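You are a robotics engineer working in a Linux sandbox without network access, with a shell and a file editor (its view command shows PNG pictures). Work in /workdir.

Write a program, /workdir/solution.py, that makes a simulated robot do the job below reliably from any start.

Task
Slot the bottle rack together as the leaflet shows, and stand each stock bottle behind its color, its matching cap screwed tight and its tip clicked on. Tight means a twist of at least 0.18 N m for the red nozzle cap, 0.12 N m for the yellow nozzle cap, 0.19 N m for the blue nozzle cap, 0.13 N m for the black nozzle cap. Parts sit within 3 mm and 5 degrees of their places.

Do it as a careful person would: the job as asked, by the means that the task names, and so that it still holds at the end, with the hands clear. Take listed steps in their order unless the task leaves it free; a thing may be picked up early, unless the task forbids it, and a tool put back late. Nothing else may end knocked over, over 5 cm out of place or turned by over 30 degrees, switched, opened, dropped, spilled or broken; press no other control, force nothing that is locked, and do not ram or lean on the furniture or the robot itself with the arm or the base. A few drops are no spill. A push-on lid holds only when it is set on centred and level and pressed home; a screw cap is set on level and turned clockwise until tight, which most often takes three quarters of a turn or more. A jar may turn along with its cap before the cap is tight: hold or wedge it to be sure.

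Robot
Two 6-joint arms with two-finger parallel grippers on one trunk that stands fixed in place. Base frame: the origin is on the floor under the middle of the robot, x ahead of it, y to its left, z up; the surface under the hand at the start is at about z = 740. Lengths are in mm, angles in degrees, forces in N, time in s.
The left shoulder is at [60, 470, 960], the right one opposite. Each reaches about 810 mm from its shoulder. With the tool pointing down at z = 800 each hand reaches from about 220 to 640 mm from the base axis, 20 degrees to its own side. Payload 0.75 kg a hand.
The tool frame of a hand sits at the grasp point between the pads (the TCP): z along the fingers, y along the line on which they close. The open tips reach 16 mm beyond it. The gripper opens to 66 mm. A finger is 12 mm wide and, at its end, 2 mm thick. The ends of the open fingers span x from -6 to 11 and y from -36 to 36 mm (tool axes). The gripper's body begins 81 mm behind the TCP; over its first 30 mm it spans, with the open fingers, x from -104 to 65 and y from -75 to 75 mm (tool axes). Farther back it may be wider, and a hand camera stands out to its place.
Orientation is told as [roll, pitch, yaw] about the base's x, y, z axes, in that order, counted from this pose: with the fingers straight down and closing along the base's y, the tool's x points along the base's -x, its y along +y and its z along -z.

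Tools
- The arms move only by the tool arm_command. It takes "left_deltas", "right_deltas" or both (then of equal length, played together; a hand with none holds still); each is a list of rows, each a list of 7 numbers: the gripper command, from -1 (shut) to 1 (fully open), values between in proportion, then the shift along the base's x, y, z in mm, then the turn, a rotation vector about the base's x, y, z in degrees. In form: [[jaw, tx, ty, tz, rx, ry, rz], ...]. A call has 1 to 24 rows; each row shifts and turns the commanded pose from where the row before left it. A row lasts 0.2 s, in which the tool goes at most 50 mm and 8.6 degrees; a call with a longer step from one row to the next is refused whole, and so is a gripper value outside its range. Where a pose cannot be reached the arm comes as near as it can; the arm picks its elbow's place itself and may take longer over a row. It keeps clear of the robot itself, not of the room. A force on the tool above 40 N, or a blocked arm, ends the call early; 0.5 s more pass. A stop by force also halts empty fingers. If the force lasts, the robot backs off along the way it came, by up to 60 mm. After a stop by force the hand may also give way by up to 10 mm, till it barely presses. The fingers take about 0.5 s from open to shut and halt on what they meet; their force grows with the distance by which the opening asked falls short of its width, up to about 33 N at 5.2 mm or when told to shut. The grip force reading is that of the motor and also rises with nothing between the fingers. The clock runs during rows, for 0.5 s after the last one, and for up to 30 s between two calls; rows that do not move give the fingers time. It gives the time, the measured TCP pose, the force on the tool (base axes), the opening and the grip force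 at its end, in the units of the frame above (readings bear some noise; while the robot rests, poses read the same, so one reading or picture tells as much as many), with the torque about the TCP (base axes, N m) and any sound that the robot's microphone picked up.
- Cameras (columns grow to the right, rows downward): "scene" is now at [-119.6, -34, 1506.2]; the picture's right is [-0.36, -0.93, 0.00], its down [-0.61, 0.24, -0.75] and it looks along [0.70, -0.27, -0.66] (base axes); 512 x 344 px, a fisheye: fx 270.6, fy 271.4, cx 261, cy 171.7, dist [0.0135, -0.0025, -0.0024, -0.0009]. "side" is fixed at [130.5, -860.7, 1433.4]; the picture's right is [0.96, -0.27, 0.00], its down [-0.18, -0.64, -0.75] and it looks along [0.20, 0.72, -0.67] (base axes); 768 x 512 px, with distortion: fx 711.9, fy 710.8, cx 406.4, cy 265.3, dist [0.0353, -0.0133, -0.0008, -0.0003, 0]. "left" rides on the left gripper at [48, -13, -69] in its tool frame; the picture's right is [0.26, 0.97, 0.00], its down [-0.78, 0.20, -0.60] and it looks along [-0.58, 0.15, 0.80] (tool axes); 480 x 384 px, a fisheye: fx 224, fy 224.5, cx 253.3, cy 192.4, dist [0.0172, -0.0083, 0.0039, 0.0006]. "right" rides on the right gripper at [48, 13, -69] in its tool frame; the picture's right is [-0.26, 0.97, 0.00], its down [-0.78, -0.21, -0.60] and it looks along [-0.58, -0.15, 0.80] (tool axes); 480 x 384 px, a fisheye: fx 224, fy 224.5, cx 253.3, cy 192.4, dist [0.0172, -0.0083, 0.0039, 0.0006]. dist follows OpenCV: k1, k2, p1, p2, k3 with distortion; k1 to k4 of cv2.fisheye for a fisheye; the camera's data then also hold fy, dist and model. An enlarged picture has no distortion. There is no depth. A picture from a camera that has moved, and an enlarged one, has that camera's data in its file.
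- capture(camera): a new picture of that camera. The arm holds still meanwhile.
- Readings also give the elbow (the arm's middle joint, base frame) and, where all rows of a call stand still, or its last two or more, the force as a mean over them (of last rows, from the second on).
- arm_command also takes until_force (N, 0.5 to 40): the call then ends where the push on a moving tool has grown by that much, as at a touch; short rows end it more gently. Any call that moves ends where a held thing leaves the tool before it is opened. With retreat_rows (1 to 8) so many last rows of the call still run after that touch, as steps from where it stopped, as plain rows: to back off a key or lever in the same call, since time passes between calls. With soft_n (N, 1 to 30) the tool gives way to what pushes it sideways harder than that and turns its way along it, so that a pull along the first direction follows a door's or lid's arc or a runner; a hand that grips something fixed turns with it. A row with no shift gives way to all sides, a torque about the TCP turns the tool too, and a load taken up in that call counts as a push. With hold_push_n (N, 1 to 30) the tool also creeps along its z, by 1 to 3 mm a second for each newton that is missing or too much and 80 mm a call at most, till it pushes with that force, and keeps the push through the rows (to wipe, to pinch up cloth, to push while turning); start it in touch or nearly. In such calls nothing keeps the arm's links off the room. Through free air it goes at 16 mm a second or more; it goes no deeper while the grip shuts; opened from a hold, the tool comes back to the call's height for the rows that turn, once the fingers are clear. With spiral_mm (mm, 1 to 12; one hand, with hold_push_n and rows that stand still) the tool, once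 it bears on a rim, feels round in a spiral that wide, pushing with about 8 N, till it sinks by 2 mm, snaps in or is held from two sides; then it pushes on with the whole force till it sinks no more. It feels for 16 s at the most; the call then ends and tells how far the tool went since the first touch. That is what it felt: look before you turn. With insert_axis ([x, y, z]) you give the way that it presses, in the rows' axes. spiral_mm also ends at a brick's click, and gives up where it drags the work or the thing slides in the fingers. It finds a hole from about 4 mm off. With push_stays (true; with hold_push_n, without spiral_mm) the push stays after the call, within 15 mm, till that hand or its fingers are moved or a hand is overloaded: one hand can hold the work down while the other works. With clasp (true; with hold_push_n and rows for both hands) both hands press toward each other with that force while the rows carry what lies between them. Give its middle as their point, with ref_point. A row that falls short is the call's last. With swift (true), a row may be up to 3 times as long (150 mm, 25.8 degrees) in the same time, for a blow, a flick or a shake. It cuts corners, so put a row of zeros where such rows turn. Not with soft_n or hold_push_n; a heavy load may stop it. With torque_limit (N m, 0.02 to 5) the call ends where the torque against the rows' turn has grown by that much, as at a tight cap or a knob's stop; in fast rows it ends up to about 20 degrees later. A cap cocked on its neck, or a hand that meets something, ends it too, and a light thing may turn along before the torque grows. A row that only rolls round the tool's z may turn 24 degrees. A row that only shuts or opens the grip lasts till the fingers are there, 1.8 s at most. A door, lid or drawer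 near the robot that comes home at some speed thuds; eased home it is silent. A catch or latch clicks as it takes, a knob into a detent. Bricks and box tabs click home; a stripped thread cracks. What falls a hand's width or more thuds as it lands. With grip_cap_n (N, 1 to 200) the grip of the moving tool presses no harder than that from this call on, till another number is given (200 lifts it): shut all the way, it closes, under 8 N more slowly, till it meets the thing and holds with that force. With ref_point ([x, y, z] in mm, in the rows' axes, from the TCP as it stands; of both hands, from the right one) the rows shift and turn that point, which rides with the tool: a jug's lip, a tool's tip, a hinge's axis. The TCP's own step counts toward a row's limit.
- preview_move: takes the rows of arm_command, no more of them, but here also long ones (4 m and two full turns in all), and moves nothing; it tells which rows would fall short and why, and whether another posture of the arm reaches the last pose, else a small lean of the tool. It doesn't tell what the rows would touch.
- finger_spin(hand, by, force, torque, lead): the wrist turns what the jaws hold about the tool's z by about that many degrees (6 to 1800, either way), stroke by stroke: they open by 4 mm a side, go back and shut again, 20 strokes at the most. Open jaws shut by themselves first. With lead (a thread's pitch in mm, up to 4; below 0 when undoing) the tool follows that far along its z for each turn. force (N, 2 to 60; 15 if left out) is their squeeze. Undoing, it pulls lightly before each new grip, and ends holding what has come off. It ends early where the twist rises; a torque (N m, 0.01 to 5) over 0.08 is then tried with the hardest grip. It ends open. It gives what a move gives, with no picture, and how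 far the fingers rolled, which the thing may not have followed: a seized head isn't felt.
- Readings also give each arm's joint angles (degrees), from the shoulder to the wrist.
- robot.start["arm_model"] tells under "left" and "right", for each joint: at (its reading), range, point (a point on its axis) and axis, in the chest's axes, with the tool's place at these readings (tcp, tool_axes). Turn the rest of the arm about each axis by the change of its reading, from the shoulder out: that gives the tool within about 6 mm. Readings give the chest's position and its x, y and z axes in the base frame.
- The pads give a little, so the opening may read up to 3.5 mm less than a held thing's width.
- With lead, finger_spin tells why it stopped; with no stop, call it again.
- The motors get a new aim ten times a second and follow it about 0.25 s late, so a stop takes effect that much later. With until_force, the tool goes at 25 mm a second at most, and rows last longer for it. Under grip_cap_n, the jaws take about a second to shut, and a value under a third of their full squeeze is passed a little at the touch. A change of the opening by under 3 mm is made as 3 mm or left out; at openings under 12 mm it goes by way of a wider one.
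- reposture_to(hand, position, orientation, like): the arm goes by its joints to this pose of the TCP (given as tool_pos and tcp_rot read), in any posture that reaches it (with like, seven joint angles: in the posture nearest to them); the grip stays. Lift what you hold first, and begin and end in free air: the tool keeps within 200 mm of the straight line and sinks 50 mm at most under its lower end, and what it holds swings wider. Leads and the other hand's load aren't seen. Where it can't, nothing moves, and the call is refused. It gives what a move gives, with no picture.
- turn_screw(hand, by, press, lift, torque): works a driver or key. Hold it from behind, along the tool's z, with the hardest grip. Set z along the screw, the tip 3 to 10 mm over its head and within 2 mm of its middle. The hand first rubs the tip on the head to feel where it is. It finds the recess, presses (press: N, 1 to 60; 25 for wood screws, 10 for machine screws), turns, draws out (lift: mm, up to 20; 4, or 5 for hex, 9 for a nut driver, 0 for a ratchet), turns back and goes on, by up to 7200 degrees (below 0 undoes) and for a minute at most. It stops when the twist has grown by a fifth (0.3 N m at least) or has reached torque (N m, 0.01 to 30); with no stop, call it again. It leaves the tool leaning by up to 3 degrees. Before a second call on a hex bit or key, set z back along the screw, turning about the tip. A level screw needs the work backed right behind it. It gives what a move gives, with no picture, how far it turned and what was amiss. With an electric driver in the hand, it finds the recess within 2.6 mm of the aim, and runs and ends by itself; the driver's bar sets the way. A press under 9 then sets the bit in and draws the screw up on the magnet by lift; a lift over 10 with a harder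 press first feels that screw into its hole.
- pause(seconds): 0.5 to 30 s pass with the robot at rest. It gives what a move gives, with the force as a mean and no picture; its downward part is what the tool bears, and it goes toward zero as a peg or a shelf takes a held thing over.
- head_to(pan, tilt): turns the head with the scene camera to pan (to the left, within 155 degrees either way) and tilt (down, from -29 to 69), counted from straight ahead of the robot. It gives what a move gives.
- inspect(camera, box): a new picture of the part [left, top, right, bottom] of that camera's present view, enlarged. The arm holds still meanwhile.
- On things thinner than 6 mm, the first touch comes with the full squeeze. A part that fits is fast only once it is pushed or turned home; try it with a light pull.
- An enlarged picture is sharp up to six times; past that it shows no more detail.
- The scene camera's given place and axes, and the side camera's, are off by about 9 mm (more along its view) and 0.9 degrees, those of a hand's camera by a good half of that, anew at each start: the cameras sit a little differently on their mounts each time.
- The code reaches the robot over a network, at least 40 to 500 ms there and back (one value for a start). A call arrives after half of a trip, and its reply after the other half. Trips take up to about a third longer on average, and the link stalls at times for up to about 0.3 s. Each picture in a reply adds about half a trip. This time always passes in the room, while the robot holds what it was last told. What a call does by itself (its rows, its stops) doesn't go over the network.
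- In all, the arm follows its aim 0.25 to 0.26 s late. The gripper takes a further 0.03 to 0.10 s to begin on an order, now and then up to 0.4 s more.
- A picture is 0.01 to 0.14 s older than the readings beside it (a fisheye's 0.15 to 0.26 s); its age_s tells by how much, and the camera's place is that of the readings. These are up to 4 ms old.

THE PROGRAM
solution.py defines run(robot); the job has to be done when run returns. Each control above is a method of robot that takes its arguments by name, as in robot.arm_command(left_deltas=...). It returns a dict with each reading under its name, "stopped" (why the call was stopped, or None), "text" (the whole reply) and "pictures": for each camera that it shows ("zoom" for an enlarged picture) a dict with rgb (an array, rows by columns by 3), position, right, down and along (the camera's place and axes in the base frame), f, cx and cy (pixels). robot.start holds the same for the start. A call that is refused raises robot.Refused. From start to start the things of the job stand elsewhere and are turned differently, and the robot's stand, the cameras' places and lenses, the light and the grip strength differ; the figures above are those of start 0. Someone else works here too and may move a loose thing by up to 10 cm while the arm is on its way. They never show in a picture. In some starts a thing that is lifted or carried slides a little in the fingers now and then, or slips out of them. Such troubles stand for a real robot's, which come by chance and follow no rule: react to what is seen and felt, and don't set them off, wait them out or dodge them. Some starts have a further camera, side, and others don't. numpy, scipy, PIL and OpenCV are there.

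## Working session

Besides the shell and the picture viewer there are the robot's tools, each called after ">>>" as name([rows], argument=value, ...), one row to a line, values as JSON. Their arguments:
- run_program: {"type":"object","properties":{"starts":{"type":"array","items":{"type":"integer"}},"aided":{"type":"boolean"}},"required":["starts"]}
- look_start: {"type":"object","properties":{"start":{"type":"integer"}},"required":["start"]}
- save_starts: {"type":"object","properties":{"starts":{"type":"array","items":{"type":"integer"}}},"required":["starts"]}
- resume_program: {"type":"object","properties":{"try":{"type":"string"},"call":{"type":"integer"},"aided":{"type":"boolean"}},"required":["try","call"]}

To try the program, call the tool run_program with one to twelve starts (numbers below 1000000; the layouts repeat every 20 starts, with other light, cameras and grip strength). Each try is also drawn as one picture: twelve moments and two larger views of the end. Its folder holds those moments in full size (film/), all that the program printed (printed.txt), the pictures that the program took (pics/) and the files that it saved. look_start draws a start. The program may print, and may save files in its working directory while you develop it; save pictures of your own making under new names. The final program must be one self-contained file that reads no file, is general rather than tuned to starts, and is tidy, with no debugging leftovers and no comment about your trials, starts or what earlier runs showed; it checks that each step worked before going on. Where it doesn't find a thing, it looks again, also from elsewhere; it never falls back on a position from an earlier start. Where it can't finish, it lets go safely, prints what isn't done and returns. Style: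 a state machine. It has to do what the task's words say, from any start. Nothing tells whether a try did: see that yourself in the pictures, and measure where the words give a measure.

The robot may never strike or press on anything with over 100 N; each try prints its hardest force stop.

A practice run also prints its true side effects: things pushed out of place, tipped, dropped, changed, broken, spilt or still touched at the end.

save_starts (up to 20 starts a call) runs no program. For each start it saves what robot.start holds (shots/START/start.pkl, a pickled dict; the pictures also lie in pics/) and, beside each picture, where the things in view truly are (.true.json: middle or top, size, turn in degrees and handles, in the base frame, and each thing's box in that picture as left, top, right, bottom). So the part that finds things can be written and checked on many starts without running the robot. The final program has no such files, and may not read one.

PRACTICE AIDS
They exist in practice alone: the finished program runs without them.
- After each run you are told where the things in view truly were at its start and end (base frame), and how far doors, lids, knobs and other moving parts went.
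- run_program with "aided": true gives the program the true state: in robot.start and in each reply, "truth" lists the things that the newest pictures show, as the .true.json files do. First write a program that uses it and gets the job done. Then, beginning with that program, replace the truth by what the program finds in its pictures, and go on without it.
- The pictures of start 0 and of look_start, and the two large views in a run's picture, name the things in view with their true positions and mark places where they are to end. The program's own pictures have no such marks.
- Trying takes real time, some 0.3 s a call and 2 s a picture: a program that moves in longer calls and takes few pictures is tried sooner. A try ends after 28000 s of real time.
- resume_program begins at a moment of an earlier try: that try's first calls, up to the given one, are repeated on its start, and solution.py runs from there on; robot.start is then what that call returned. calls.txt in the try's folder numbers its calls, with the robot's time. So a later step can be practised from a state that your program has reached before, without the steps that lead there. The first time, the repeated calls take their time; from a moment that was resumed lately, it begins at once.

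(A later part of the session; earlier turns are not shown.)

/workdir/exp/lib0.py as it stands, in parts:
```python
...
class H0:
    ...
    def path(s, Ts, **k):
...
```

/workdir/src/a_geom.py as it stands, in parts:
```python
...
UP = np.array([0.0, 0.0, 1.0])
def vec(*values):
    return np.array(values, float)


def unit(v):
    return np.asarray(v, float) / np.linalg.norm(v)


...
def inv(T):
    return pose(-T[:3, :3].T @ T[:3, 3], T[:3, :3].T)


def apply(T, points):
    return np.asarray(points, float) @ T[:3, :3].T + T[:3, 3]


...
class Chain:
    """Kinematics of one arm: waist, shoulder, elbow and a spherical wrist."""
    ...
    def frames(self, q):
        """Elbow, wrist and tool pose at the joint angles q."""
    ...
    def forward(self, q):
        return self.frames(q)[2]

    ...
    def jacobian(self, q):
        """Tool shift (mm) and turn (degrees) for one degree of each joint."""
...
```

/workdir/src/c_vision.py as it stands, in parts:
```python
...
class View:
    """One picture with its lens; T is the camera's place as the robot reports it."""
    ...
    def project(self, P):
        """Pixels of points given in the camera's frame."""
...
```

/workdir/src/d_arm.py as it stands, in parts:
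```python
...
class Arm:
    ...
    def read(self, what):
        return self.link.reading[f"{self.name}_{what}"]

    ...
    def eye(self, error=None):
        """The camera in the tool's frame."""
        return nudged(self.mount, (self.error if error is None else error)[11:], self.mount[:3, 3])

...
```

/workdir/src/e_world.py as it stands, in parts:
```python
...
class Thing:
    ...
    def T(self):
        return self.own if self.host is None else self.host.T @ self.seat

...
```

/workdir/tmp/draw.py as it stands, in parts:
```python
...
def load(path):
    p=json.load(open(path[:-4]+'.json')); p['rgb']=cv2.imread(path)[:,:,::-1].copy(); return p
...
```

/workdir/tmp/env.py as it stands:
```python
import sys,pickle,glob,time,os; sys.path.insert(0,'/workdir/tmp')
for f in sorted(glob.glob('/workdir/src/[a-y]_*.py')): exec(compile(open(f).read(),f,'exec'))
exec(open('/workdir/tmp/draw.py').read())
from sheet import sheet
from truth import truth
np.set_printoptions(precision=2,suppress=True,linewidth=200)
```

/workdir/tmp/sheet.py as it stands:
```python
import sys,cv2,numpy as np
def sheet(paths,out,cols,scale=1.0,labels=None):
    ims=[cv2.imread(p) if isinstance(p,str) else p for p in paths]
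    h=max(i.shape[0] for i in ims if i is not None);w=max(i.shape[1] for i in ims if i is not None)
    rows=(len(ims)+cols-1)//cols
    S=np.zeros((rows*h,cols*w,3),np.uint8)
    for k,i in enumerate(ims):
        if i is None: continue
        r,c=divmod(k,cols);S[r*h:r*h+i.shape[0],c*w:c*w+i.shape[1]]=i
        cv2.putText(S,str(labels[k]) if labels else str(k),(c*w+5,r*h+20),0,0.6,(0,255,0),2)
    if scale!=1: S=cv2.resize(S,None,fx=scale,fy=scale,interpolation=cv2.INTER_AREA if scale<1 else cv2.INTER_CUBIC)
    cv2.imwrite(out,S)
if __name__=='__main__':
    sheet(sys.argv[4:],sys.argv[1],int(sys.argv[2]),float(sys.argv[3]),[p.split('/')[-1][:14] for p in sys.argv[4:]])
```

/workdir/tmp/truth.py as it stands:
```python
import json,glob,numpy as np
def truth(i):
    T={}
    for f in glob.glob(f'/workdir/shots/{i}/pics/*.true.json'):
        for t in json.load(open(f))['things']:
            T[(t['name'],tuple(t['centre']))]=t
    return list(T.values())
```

View /workdir/start0/pics/000_scene.png

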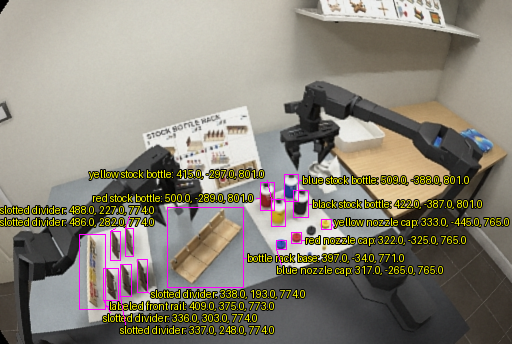

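View /workdir/start0/pics/000_side.png

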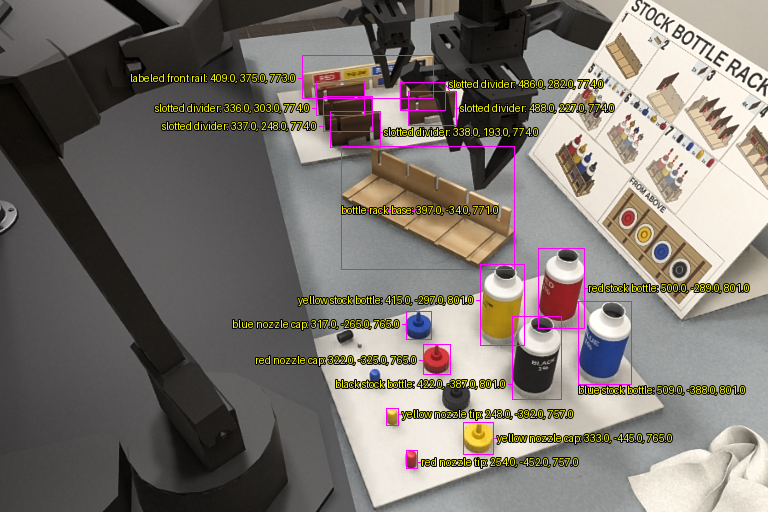

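```bash
cd /workdir && cat > tmp/m1.py <<'E'
exec(open('/workdir/tmp/env.py').read())
ims=[]
for i in range(20):
    s=pickle.load(open(f'shots/{i}/start.pkl','rb')); v=View(s['pictures']['scene'])
    xs=np.arange(900,100,-3.); ys=np.arange(750,-650,-3.)
    P=np.dstack([xs[:,None]+0*ys,ys[None]+0*xs[:,None],np.full((len(xs),len(ys)),742.)])
    uv=v.project(apply(inv(v.T),P)).astype(np.float32)
    im=cv2.remap(v.rgb[:,:,::-1].copy(),uv[...,0],uv[...,1],cv2.INTER_CUBIC)
    px=lambda x,y:(int((750-y)/3),int((900-x)/3))
    for y in (470,-470): cv2.circle(im,px(60,y),195,(0,255,0),1)
    for t in truth(i): cv2.circle(im,px(*t['centre'][:2]),2,(255,0,255),-1)
    ims.append(im)
sheet(ims,'tmp/s1.png',4)
E
python tmp/m1.py
```

```text
(no output)
```

View /workdir/tmp/s1.png

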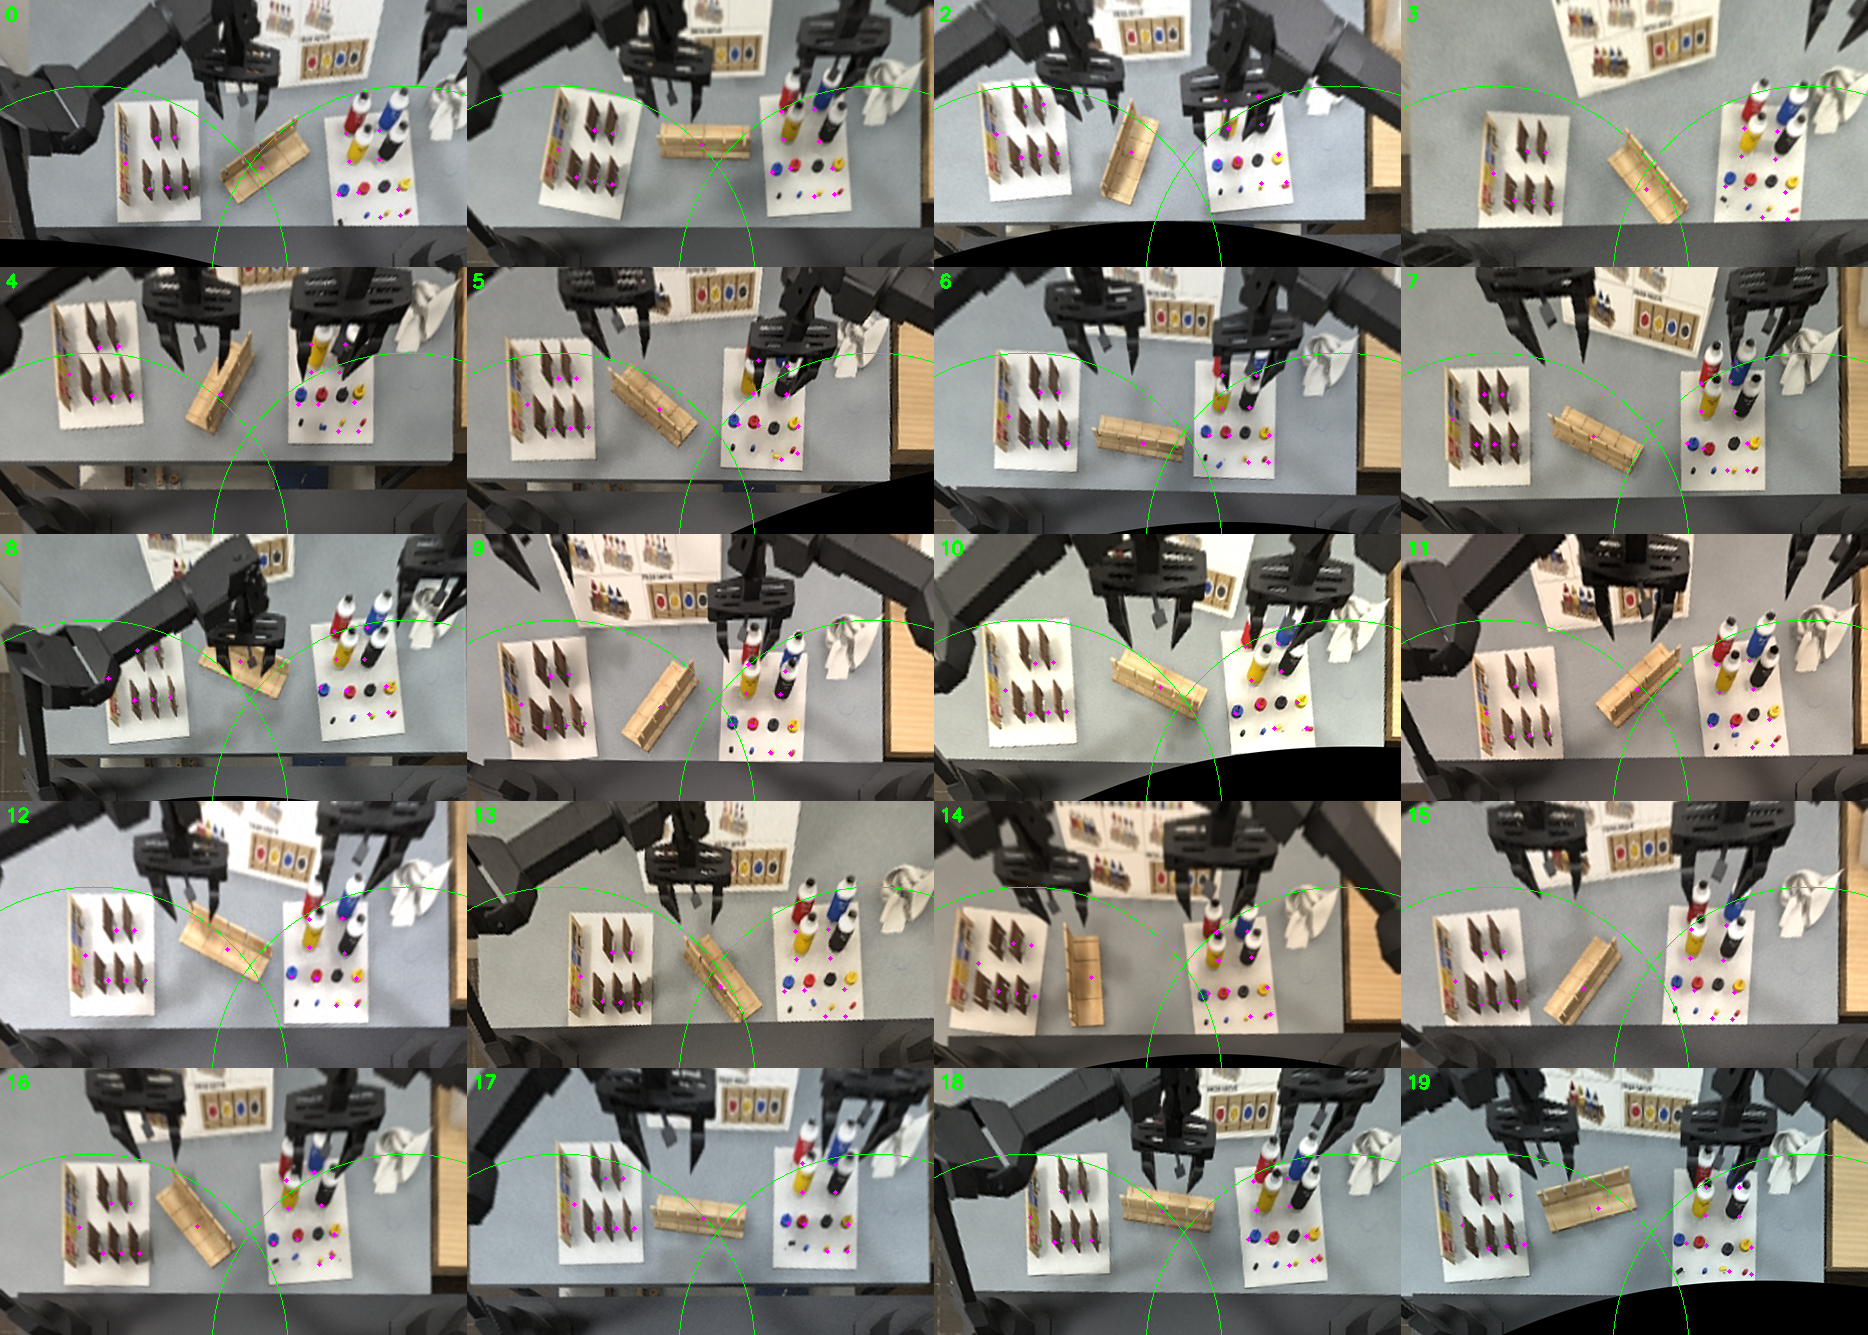

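```bash
cd /workdir && cat > tmp/p1.py <<'E'
exec(open('/workdir/tmp/env.py').read())
s=pickle.load(open('shots/13/start.pkl','rb')); ch=Chain(s['arm_model']['left'],vec(*s['chest position']))
D=pickle.load(open('runs/013_start13/press.pkl','rb'))
for aim,q,F,M,mf in D:
    J=ch.jacobian(q); tau=(J[:3].T@np.array(F))*57.296/1000+J[3:].T@np.array(M)
    print(aim-q,tau,np.array(F))
E
python tmp/p1.py; cat runs/013_start13/printed.txt | sed -n 1,90p | cut -c1-220
```

```text
[ 0.22 -0.24 -0.15  0.18  0.05  0.31] [-0.07 -1.25 -0.82 -0.14 -0.   -0.09] [ 0.8 -0.5  3.3]
[-0.2  -0.29 -0.17 -0.42 -0.14  0.45] [ 0.21 -1.57 -0.89  0.09  0.02  0.01] [-0.2 -0.8  4.2]
[ 0.24 -0.26 -0.14 -0.24 -0.56  0.07] [-0.28 -1.45  0.62 -0.1   0.77 -0.06] [-1.3  3.8  5.9]
[ 0.19  0.28 -0.3  -0.08 -0.76 -0.46] [-0.25 -5.44 -2.08  0.16  0.63  0.17] [-0.3  0.9 16.1]
[-0.3   0.6  -0.93 -0.08 -1.55  0.13] [ 0.32 -5.28  2.48  0.16  3.26 -0.04] [-8.1 11.6 22.7]
[-0.29  1.09 -0.09 -0.08 -2.    0.7 ] [-0.06 -8.09 -0.15 -0.25  2.66 -0.26] [-4.6  9.  28.5]
[-0.28  1.53 -0.12 -0.09 -2.44  0.59] [  0.38 -10.48  -0.34  -0.08   3.32  -0.25] [-7.  10.6 36.6]
[0. 0. 0. 0. 0. 0.] [-0.27 -1.2  -0.14 -0.08  0.39 -0.05] [0.2 1.3 4.2]
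[-0.2  -1.88 -0.32 -0.22  0.11 -0.16] [ 0.02 -0.51 -3.2   0.08 -2.43  0.04] [ 9.7 -8.  -3.5]
[ 0.25 -0.26 -0.69 -0.15  0.4   0.45] [-0.68 -1.92 -1.25 -0.28 -0.19 -0.04] [2.  0.1 3.2]
[ 0.28 -0.29 -1.45 -0.17  0.21  0.49] [-0.43  0.83  3.23 -0.17  2.41 -0.04] [-8.5  8.   3. ]
[ 0.27 -0.06 -1.31 -0.17 -0.15  0.48] [ 0.15 -0.73  2.98  0.04  2.84 -0.06] [-10.9   8.6   6.7]
[ 0.25  0.22 -1.21 -0.15 -0.43  0.45] [-0.35 -1.52  3.42 -0.1   3.5  -0.07] [-13.1  11.6   9.4]
[ 0.17  0.5  -0.27  0.07 -0.82  0.27] [-0.5  -4.98  0.55 -0.18  2.55 -0.06] [-9.1  8.7 14. ]
[-0.21  0.84 -0.36  0.09 -1.06  0.25] [ 0.58 -7.45 -1.26  0.1   2.25 -0.07] [-7.8  5.1 18. ]
[-0.21  1.17 -0.33  0.09 -1.37  0.25] [-0.19 -8.59 -1.25 -0.14  2.79 -0.08] [-8.6  7.6 21.1]
[-0.2   1.48 -0.33  0.09 -1.67  0.26] [  0.65 -10.49  -1.87   0.16   3.1   -0.06] [-10.5   7.1  25.2]
[-0.16  1.08 -0.21 -0.04 -1.52  0.26] [ 0.44 -8.11  0.6   0.13  3.94 -0.03] [-15.3  11.4  22.4]
[ 0.25  0.45 -0.15 -0.17 -0.94  0.16] [-0.2  -5.19  0.24 -0.09  2.46 -0.1 ] [-8.5  7.6 14.2]
[ 0.22 -0.26 -0.   -0.07 -0.5  -0.47] [-0.28 -2.11  0.89  0.01  1.6   0.04] [-6.1  5.5  6.9]
[ 0.18 -2.2  -0.2   0.04  0.14 -0.45] [ 0.3   0.23 -2.52  0.05 -2.28  0.04] [ 8.  -7.3 -4.7]
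seat True
5 [-0.49  0.03  0.09  2.24 -0.25  1.18 -0.09 -0.94 -0.74  0.1   0.08  0.16  1.61 -1.19 -0.29 -0.11  0.32] [0.56 0.53 0.51 0.81 0.7  1.79]
5 [-0.57  0.04  0.09  2.4  -0.09  1.09  0.07 -1.11 -0.51  0.14  0.13  0.28  1.74 -0.98 -0.22 -0.27  0.36] [0.53 0.53 0.5  0.68 0.64 1.19]
6 [-0.76  0.06  0.05  2.75  0.08  0.98  0.27 -1.3  -1.53  0.32  0.06  0.38  1.64 -0.93 -0.27 -0.34  0.33] [0.46 0.5  0.48 0.29 0.42 0.69]
7 [-0.84 -0.01  0.01  2.77  0.27  1.    0.62 -1.2  -2.25  0.37  0.12  0.34  1.67 -0.94 -0.26 -0.31  0.34] [0.44 0.47 0.41 0.17 0.34 0.56]
6 [-0.85 -0.02 -0.05  2.77  0.32  1.01  0.6  -1.4  -2.22  0.42  0.21  0.37  1.74 -0.89 -0.22 -0.35  0.36] [0.43 0.45 0.38 0.16 0.31 0.53]
pre yellow cap ag 0.64 n69 moved [-0.25 -1.4  -2.33  0.03 -0.11  0.01]
[-0.27 -0.44  0.27]
opening 32.0 31.0
hover yellow bottle ag 0.70 n33 moved [ 0.38 -0.12  0.33 -0.04 -0.14 -0.  ] | held ag 0.47 n103 d [-0.06 -0.22  0.55 -0.89  0.66  0.  ] sd [0.19 0.16 0.32 0.42 0.4  0.01]
near yellow bottle ag 0.74 n23 moved [ 0.31  0.04 -0.23  0.04  0.15 -0.  ] | held ag 0.47 n99 d [-0.42 -0.08  0.58 -0.27  0.23 -0.  ] sd [0.2  0.16 0.34 0.45 0.43 0.01]
0 [   0.1    -0.03   -0.58    0.01    0.24 -121.57] [0.8, 2.6, 2.6] 
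-3 [  -0.43   -0.74   -4.58    0.14    0.3  -121.62] [-1.1, 1.0, 1.3] 
-6 [   0.2    -0.42   -6.08    0.09    0.22 -121.67] [-0.4, 1.5, 4.4] 
-9 [   0.55   -0.33   -6.28   -0.05    0.17 -121.65] [-0.4, 0.1, 7.2] 
-12 [   1.33   -0.01   -6.98   -0.23    0.04 -121.68] [-0.9, 1.4, 13.1] 
on yellow bottle ag 0.68 n25 moved [ 1.29 -0.34 -0.05  0.    0.01 -0.01] | held ag 0.54 n95 d [ 0.01  0.02  0.06 -0.21  0.4  -0.  ] sd [0.2  0.17 0.33 0.48 0.45 0.01]
 turn [  0.88  -0.23  -7.02   0.47   0.54 -92.07] [-5.5, -2.1, 9.4] [0.15, -0.23, 0.1] 
 turn [  1.15  -0.63  -7.74   1.78   0.53 -62.1 ] [-3.1, -2.4, 10.2] [0.23, -0.22, 0.08] 
 turn [  0.59  -0.96  -7.94   3.06  -0.4  -32.8 ] [-3.7, -2.4, 10.9] [-0.02, -0.42, 0.12] 
 turn [ 0.34 -1.22 -8.42  3.7  -1.7  -3.65] [-4.3, -3.5, 12.5] [-0.16, -0.32, 0.14] 
 turn [-0.51 -1.66 -8.49  4.07 -3.42 25.53] [-2.3, -1.6, 11.6] [-0.07, -0.01, 0.06] 
 turn [-0.28  0.56 -9.23  3.33 -4.76 54.46] [2.7, 0.9, 13.8] [-0.34, 0.04, 0.18] 
 turn [ 0.76  1.92 -9.63  1.81 -5.7  83.99] [5.0, 1.5, 12.9] [-0.13, -0.03, 0.14] 
 turn [  2.02   3.22  -9.5    0.24  -5.83 114.13] [2.3, 0.4, 12.7] [-0.02, -0.05, 0.1] 
back [   4.71   -2.49  -16.15   -0.85    0.41 -121.49] [8.6, 4.0, 6.8] 0.0 
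 turn [  4.86  -4.4  -16.32  -0.02   0.73 -91.81] [-1.7, -3.6, 11.7] [-0.03, 0.03, 0.03] 
 turn [  4.23  -5.34 -16.12   1.55   0.73 -61.98] [-0.7, -3.3, 12.0] [-0.03, -0.11, 0.15] 
 turn [  2.38  -5.82 -15.61   3.3    0.15 -32.99] [-1.8, -4.5, 12.9] [-0.19, 0.06, 0.18] 
 turn [  1.17  -4.96 -15.13   4.18  -1.38  -3.48] [-0.7, -2.7, 12.5] [-0.1, 0.12, 0.11] 
 turn [ -2.98  -1.48 -22.5    5.04  -3.09  25.04] [2.4, 1.5, 3.0] [-0.1, 0.04, 0.14] 
 turn [ -5.14   1.64 -38.93   4.21  -4.55  54.28] [1.3, 1.1, 3.1] [-0.06, -0.01, 0.14] 
 turn [ -5.94   2.84 -56.41   2.71  -5.22  84.02] [-1.4, -2.0, 2.5] [0.05, -0.07, 0.09] 
 turn [ -0.01   6.72 -62.61   0.07  -5.95 113.51] [2.6, 1.6, 15.4] [0.03, 0.11, 0.17] 
back [  -4.19   -4.67  -82.44    0.72    1.37 -121.17] [7.4, 4.3, -3.1] 0.0 
 turn [ -4.7   -6.65 -92.07   1.8    1.84 -91.31] [-3.4, -3.9, 1.8] [0.02, 0.08, 0.04] 
 turn [  -7.22   -7.71 -106.81    3.52    1.81  -61.56] [-9.4, -6.0, 7.6] [0.07, 0.03, 0.05] 
 turn [  -7.37   -5.65 -106.78    4.81    0.75  -32.58] [-6.3, -5.3, 13.2] [-0.16, 0.14, 0.12] 
 turn [  -7.3    -2.9  -106.93    5.23   -0.92   -3.62] [-5.6, -3.1, 11.1] [-0.13, 0.11, 0.18] 
 turn [  -7.22   -0.38 -106.96    5.06   -2.76   24.84] [-7.8, -4.3, 12.0] [-0.01, -0.06, 0.14] 
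 turn [  -5.38    2.71 -106.74    3.87   -4.45   54.04] [1.7, 2.4, 12.0] [-0.12, 0.19, 0.14] 
 turn [  -3.32    4.64 -106.91    2.27   -5.13   84.03] [1.3, 2.3, 12.9] [-0.08, 0.15, 0.06] 
 turn [   3.8     0.69 -104.91   -0.1    -4.71  113.33] [6.5, 1.8, 15.8] [-1.64, 0.48, 0.09] 
back [ -13.64   -1.29 -105.55    6.26   -1.12    1.67] [0.1, 0.4, 0.8] 42.9 stops so far: 1, the hardest at 40 N / stopped in row 9 (right hand): the force on the tool passed its limit at 40 N (the readings are from afte
pre red cap ag 0.83 n69 moved [-0.28  0.32 -2.71 -0.14 -0.19  0.  ]
[-0.55 -0.28 -0.72]
opening 31.7 31.1
hover red bottle ag 0.00 n19 moved [-1.23  0.46  0.03 -0.   -0.    0.  ] | held ag 0.73 n101 d [ 0.54 -0.25 -0.56 -0.18  0.57 -0.  ] sd [0.16 0.16 0.29 0.4  0.38 0.01]
near red bottle ag 0.00 n24 moved [-0.17 -0.68 -0.05  0.    0.    0.  ] | held ag 0.69 n99 d [ 0.02 -0.03 -0.03  0.01  0.13 -0.  ] sd [0.17 0.16 0.3  0.41 0.39 0.01]
0 [  -0.58    0.53   -0.85   -0.03    0.01 -120.89] [-2.2, -0.3, 2.5] stops so far: 1, the hardest at 40 N
-3 [  -0.73    0.63   -3.65    0.11    0.05 -120.89] [-0.8, 0.8, 2.2] stops so far: 1, the hardest at 40 N
-6 [   0.      1.34   -6.14    0.05   -0.04 -120.88] [2.0, 0.6, 2.8] stops so far: 1, the hardest at 40 N
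-9 [  -0.45    0.94   -9.65   -0.09   -0.06 -120.84] [2.6, 1.2, 3.2] stops so far: 1, the hardest at 40 N
-12 [   0.06    1.04  -12.05   -0.09   -0.06 -120.84] [1.7, 1.4, 3.3] stops so far: 1, the hardest at 40 N
on red bottle ag 0.00 n25 moved [ 0.47  1.04  0.04 -0.01  0.01 -0.01] | held ag 0.69 n101 d [-0.07 -0.01  0.05 -0.02  0.07  0.  ] sd [0.16 0.16 0.29 0.4  0.38 0.01]
 turn [ -2.04  -2.24 -37.23   1.47   0.9  -91.85] [-0.7, 0.1, 2.4] [-0.03, 0.08, 0.06] stops so far: 1, the hardest at 40 N
 turn [ -5.38  -4.57 -62.49   3.59   1.23 -62.18] [-5.5, -2.6, 1.3] [-0.06, -0.05, 0.13] stops so far: 1, the hardest at 40 N
 turn [ -5.96  -5.06 -85.5    4.77   0.32 -33.34] [-4.1, -2.5, 2.2] [-0.04, -0.03, 0.14] stops so far: 1, the hardest at 40 N
 turn [  -4.97   -2.91 -105.22    4.92   -1.31   -4.17] [0.8, 0.8, 6.0] [-0.08, 0.03, 0.15] stops so far: 1, the hardest at 40 N
 turn [   2.3     7.86 -105.45    2.65   -3.63   24.56] [-1.4, 3.2, 19.8] [-1.81, -0.31, 0.13] stops so far: 1, the hardest at 40 N
 turn [  10.68    8.71 -105.97    0.84   -6.15   53.52] [7.6, 4.7, 24.4] [-0.39, 0.16, 0.15] stops so far: 1, the hardest at 40 N
 turn [  18.65    5.22 -105.98   -1.63   -7.27   83.07] [10.8, 4.4, 25.3] [-0.27, 0.31, 0.12] stops so far: 1, the hardest at 40 N
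 turn [  23.87   -0.41 -106.39   -3.58   -7.2   113.87] [11.1, 1.9, 27.7] [-0.02, 0.54, 0.13] stops so far: 1, the hardest at 40 N
back [  -2.7    17.86 -105.24    2.99   -4.94   21.77] [1.5, 1.6, 0.3] 42.6 stops so far: 2, the hardest at 44 N / stopped in row 8 (right hand): the force on the tool passed its limit at 44 N (the readings are from afte
 turn [   2.3    19.37 -107.3     0.76   -5.4    53.28] [1.4, -0.2, 13.1] [-0.07, 0.3, 0.03] stops so far: 2, the hardest at 44 N
 turn [   7.45   22.19 -107.54   -1.76   -4.47   85.68] [-8.7, -5.3, 24.4] [-0.16, 0.33, 0.02] stops so far: 2, the hardest at 44 N
 turn [  10.79   22.82 -107.45   -2.93   -3.27  117.12] [-11.2, -6.0, 25.2] [-0.09, 0.29, 0.01] stops so far: 2, the hardest at 44 N
 turn [  13.7    22.29 -107.51   -3.1    -1.75  148.2 ] [-9.8, -6.2, 26.5] [-0.04, 0.26, 0.03] stops so far: 2, the hardest at 44 N
 turn [  15.51   21.1  -107.49   -2.31   -0.49  174.71] [-13.7, -8.2, 27.6] [-0.03, 0.0, 0.13] stops so far: 2, the hardest at 44 N
 turn [  15.63   21.16 -107.56   -2.26   -0.68  175.02] [-13.0, -9.0, 27.0] [-0.09, 0.07, 0.18] stops so far: 2, the hardest at 44 N
 turn [  15.63   21.16 -107.56   -2.26   -0.68  175.02] [-12.3, -7.1, 27.9] [-0.01, 0.03, 0.16] stops so far: 2, the hardest at 44 N
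 turn [  15.73   21.16 -107.56   -2.26   -0.68  175.01] [-11.9, -7.1, 28.4] [-0.05, 0.01, 0.14] stops so far: 2, the hardest at 44 N
back [  -0.2    45.77 -103.93    2.42   -6.92   -5.79] [10.5, 5.8, 1.0] 43.2 stops so far: 3, the hardest at 44 N / stopped in row 12 (right hand): the force on the tool passed its limit at 40 N (the readings are from af
 turn [   2.89   43.61 -107.3    -0.15   -6.46   26.99] [2.6, -0.8, 13.1] [-0.09, 0.4, 0.1] stops so far: 3, the hardest at 44 N
 turn [   8.87   44.12 -107.56   -2.94   -5.13   59.66] [-6.9, -6.8, 24.4] [-0.05, 0.56, 0.14] stops so far: 3, the hardest at 44 N
 turn [   9.3    43.34 -107.77   -3.86   -2.57   92.51] [-16.9, -13.2, 27.6] [0.25, 0.21, 0.16] stops so far: 3, the hardest at 44 N
 turn [   8.64   44.14 -107.51   -2.91    0.29  124.03] [-14.3, -11.6, 25.6] [0.16, 0.22, 0.2] stops so far: 3, the hardest at 44 N
 turn [   7.34   46.46 -107.31   -1.3     2.03  153.94] [-17.6, -12.4, 26.5] [0.2, -0.06, 0.23] stops so far: 3, the hardest at 44 N
 turn [   6.46   49.15 -107.36    0.46    2.61  175.06] [-17.3, -12.0, 27.3] [0.17, -0.15, 0.17] stops so far: 3, the hardest at 44 N
 turn [   6.44   49.3  -107.3     0.67    2.24  175.13] [-18.1, -11.0, 27.5] [0.2, -0.14, 0.02] stops so far: 3, the hardest at 44 N
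 turn [   6.51   49.29 -107.3     0.75    2.3   175.21] [-17.5, -11.1, 27.1] [0.23, -0.06, 0.12] stops so far: 3, the hardest at 44 N
back [  -6.4    69.94 -103.61    4.09   -7.79  -36.65] [5.2, 2.4, 0.9] 42.4 stops so far: 4, the hardest at 44 N / stopped in row 13 (right hand): the force on the tool passed its limit at 40 N (the readings are from aft
0 [ 0.22 -0.24 -0.15  0.18  0.05  0.31] [260.4 149.  763.6] [0.8, -0.5, 3.3] [0.16, 0.06, -0.09] None
3 [-0.2  -0.29 -0.17 -0.42 -0.14  0.45] [259.2 149.4 760.2] [-0.2, -0.8, 4.2] [0.11, 0.07, 0.01] None
6 [ 0.24 -0.26 -0.14 -0.24 -0.56  0.07] [259.1 150.7 757.5] [-1.3, 3.8, 5.9] [-0.07, 0.07, -0.06] None
9 [ 0.19  0.28 -0.3  -0.08 -0.76 -0.46] [259.1 150.7 757.5] [-0.3, 0.9, 16.1] [0.32, 0.3, 0.17] None
12 [-0.3   0.6  -0.93 -0.08 -1.55  0.13] [259.2 150.4 757.4] [-8.1, 11.6, 22.7] [0.26, 0.35, -0.04] None
15 [-0.29  1.09 -0.09 -0.08 -2.    0.7 ] [259.2 150.5 757.5] [-4.6, 9.0, 28.5] [0.46, 0.4, -0.26] None
18 [-0.28  1.53 -0.12 -0.09 -2.44  0.59] [259.2 150.4 757.4] [-7.0, 10.6, 36.6] [0.55, 0.49, -0.25] None
21 [0. 0. 0. 0. 0. 0.] [259.2 150.8 757.5] [0.2, 1.3, 4.2] [0.1, 0.18, -0.05] stopped in row 5 (left hand): the force on the tool passed its limit at 40 N (the readings are from after the stop); the commanded pose is now
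```

```bash
cd /workdir && cat > tmp/p1.py <<'E'
exec(open('/workdir/tmp/env.py').read())
s=pickle.load(open('shots/13/start.pkl','rb')); ch=Chain(s['arm_model']['left'],vec(*s['chest position']))
D=pickle.load(open('runs/013_start13/press.pkl','rb'))
for aim,q,F,M,mf in D:
    J=ch.jacobian(q); F=np.array(F); 
    Jw=np.stack([(ch.frames(q+.01*e)[1]-ch.frames(q)[1])/.01 for e in np.eye(6)[:3]],1)
    r=unit(np.r_[ch.forward(q)[:2,3]-ch.shoulder[:2],0]); t=np.cross(UP,r)
    print((aim-q)[[1,2,4]],'tcp',(J[:3,:3].T@F*.0573)[1:],'wrist',(Jw.T@F*.0573)[1:],'Fr,z %.1f %.1f Mt %.2f'%(F@r,F[2],np.array(M)@t), J[[2],[1,2,4][0]],J[2,2],J[:3,1]@r,J[:3,2]@r)
E
python tmp/p1.py; cat exp/e2.py exp/e3.py; ls runs/007_start6 runs/008_start6 runs/006_start6
```

```text
[-0.24 -0.15  0.05] tcp [-1.42 -0.99] wrist [-1.24 -0.81] Fr,z 0.8 3.3 Mt 0.17 [-6.6] -3.261936807598431 -3.4301483242069977 -7.592185402316517
[-0.29 -0.17 -0.14] tcp [-1.7  -1.02] wrist [-1.59 -0.91] Fr,z 0.6 4.2 Mt 0.13 [-6.59] -3.208314188418626 -3.4894688578651216 -7.6218380435277995
[-0.26 -0.14 -0.56] tcp [-1.43  0.65] wrist [-2.22 -0.14] Fr,z -3.9 5.9 Mt -0.02 [-6.57] -3.157589800639471 -3.536608600413501 -7.6438131986160345
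[ 0.28 -0.3  -0.76] tcp [-5.87 -2.51] wrist [-6.07 -2.71] Fr,z -0.9 16.1 Mt 0.43 [-6.57] -3.162771025552047 -3.5366101621496524 -7.648109827864103
[ 0.6  -0.93 -1.55] tcp [-5.68  2.08] wrist [-8.54 -0.78] Fr,z -14.1 22.7 Mt 0.41 [-6.57] -3.157892940646434 -3.538355957430983 -7.641351394591894
[ 1.09 -0.09 -2.  ] tcp [-8.69 -0.75] wrist [-10.75  -2.8 ] Fr,z -10.1 28.5 Mt 0.60 [-6.57] -3.1582145115976346 -3.536610497320843 -7.641105392144217
[ 1.53 -0.12 -2.44] tcp [-11.21  -1.06] wrist [-13.8   -3.66] Fr,z -12.7 36.6 Mt 0.73 [-6.57] -3.1578937257222606 -3.5383559537581837 -7.6413520457035276
[0. 0. 0.] tcp [-1.38 -0.32] wrist [-1.58 -0.53] Fr,z -1.0 4.2 Mt 0.18 [-6.57] -3.1545305061627005 -3.536609149414736 -7.641735029893938
[-1.88 -0.32  0.11] tcp [-0.59 -3.28] wrist [ 1.92 -0.77] Fr,z 12.6 -3.5 Mt 0.08 [-9.42] -4.652286737541544 -3.4443562151710325 -5.852036609413676
[-0.26 -0.69  0.4 ] tcp [-2.03 -1.36] wrist [-1.73 -1.06] Fr,z 1.5 3.2 Mt 0.11 [-9.43] -4.656215045497447 -3.4932263279163203 -5.891407901731219
[-0.29 -1.45  0.21] tcp [0.74 3.14] wrist [-1.58  0.82] Fr,z -11.6 3.0 Mt 0.09 [-9.42] -4.6408449050431955 -3.540350161327315 -5.909419324244233
[-0.06 -1.31 -0.15] tcp [-0.8   2.92] wrist [-3.57  0.14] Fr,z -13.9 6.7 Mt 0.07 [-9.43] -4.6430424381014745 -3.543841343949961 -5.905205395688037
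[ 0.22 -1.21 -0.43] tcp [-1.54  3.4 ] wrist [-5.03 -0.09] Fr,z -17.5 9.4 Mt 0.02 [-9.44] -4.65201368116368 -3.542096950170249 -5.899514589109687
[ 0.5  -0.27 -0.82] tcp [-5.03  0.51] wrist [-7.53 -2.  ] Fr,z -12.5 14.0 Mt 0.05 [-9.44] -4.652352487107692 -3.542093844987936 -5.895224032490148
[ 0.84 -0.36 -1.06] tcp [-7.86 -1.67] wrist [-9.7  -3.51] Fr,z -9.3 18.0 Mt 0.41 [-9.44] -4.652831654470901 -3.5438424928247483 -5.89793260336966
[ 1.17 -0.33 -1.37] tcp [-9.09 -1.75] wrist [-11.37  -4.04] Fr,z -11.5 21.1 Mt 0.50 [-9.45] -4.653528704136534 -3.54384261127412 -5.896589091846198
[ 1.48 -0.33 -1.67] tcp [-11.07  -2.45] wrist [-13.59  -4.97] Fr,z -12.6 25.2 Mt 0.58 [-9.45] -4.653785874006644 -3.5455880589849187 -5.896093310106966
[ 1.08 -0.21 -1.52] tcp [-8.25  0.47] wrist [-12.06  -3.34] Fr,z -19.1 22.4 Mt 0.14 [-9.45] -4.651326575242365 -3.545587359194571 -5.89107483036402
[ 0.45 -0.15 -0.94] tcp [-5.37  0.06] wrist [-7.65 -2.21] Fr,z -11.4 14.2 Mt 0.18 [-9.44] -4.650348846530505 -3.542097181492522 -5.891127301168972
[-0.26 -0.   -0.5 ] tcp [-2.07  0.93] wrist [-3.71 -0.71] Fr,z -8.2 6.9 Mt -0.04 [-9.44] -4.6456976582021525 -3.5420964588295196 -5.886641403212608
[-2.2  -0.2   0.14] tcp [ 0.35 -2.4 ] wrist [ 2.51 -0.24] Fr,z 10.8 -4.7 Mt -0.12 [-9.43] -4.637020204245346 -3.5386050300119885 -5.893636451181285
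def run(robot):
    L=H0(robot,'left')
    L.repost(pose((372,200,900),tool_rotation(-20)))
    q0=L.chain.solve(L.cmd)
    for i in range(3): L.path([L.cmd])
    for j in [5,4,2,1,0,3]:
        for a in [.25,.5,.75,1,1.25,1.5,1.25,1,.75,.5,.25,0,-.25,-.5,-.75,-1,-.5,0]:
            c=q0.copy(); c[j]+=a
            L.path([L.chain.forward(c)])
    pickle.dump(L.log,open('e2.pkl','wb'))
def run(robot):
    print(time.time())
    L=H0(robot,'left'); R=H0(robot,'right'); shots=[]
    def shot(cam, tag, h, box=None):
        p=robot.capture(camera=cam)['pictures'][cam] if box is None else robot.inspect(camera=cam,box=[int(b) for b in box])['pictures']['zoom']
        shots.append((tag,cam,p,dict(h.r,pictures=None)))
    def zoom_on(cam,P,size,tag,h):
        p=robot.start['pictures'][cam]; d=np.array([p['right'],p['down'],p['along']])@(np.array(P)-p['position'])
        u,v=p['cx']+p['f']*d[0]/d[2],p['cy']+p['f']*d[1]/d[2]; s=p['f']*size/d[2]/2
        shot(cam,tag,h,[u-1.5*s,v-s,u+1.5*s,v+s])
    R.repost(pose((330,-300,950),tool_rotation(0)))
    L.repost(pose((330,300,980),tool_rotation(-20)))
    for jaw in []:
        L.jaw=jaw; L.path([L.cmd]*5); shot('left','jaw%g'%jaw,L); print(jaw,L.r['left_opening'],L.r['left_grip_force'])
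        if jaw in (1,-1): shot('left','z',L,[130,70,370,310])
    p=robot.start['pictures']['side']; a=np.array(p['along'])
    L.jaw=0.0
    # broadside views for the side camera
    P=vec(380,400,950)
    L.go(pose(P,rot_x(42)@tool_rotation(0)),still=3); zoom_on('side',P-50*L.cmd[:3,2],190,'sideA',L)
    L.go(pose(P,rot_x(42)@tool_rotation(-90)),still=3); zoom_on('side',P-50*L.cmd[:3,2],190,'sideB',L)
    L.jaw=1
    L.go(pose(P,rot_x(42)@tool_rotation(90)),still=3); zoom_on('side',P-50*L.cmd[:3,2],190,'sideC',L)
    L.jaw=-1
    L.go(pose(P,rot_x(42)@tool_rotation(90)),still=4); zoom_on('side',P-20*L.cmd[:3,2],110,'sideD',L)
    pickle.dump(shots,open('e3.pkl','wb')); print(time.time())
runs/006_start6:
calls.txt
e2.pkl
film
film.png
pics
printed.txt
solution.py

runs/007_start6:
calls.txt
e3.pkl
film
film.png
pics
printed.txt
solution.py

runs/008_start6:
calls.txt
e3.pkl
film
film.png
pics
printed.txt
solution.py
```

```bash
cd /workdir && python - <<'E'
import sys; sys.path.insert(0,'tmp')
from sheet import sheet
import cv2
d='runs/013_start13/'
sheet([cv2.resize(cv2.imread(d+'pics/%s_right.png'%n),None,fx=2,fy=2,interpolation=cv2.INTER_CUBIC) for n in ('008','018','026')]+[cv2.imread(d+'o03_near.png')],'tmp/s1.png',2)
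E
```

```text
(no output)
```

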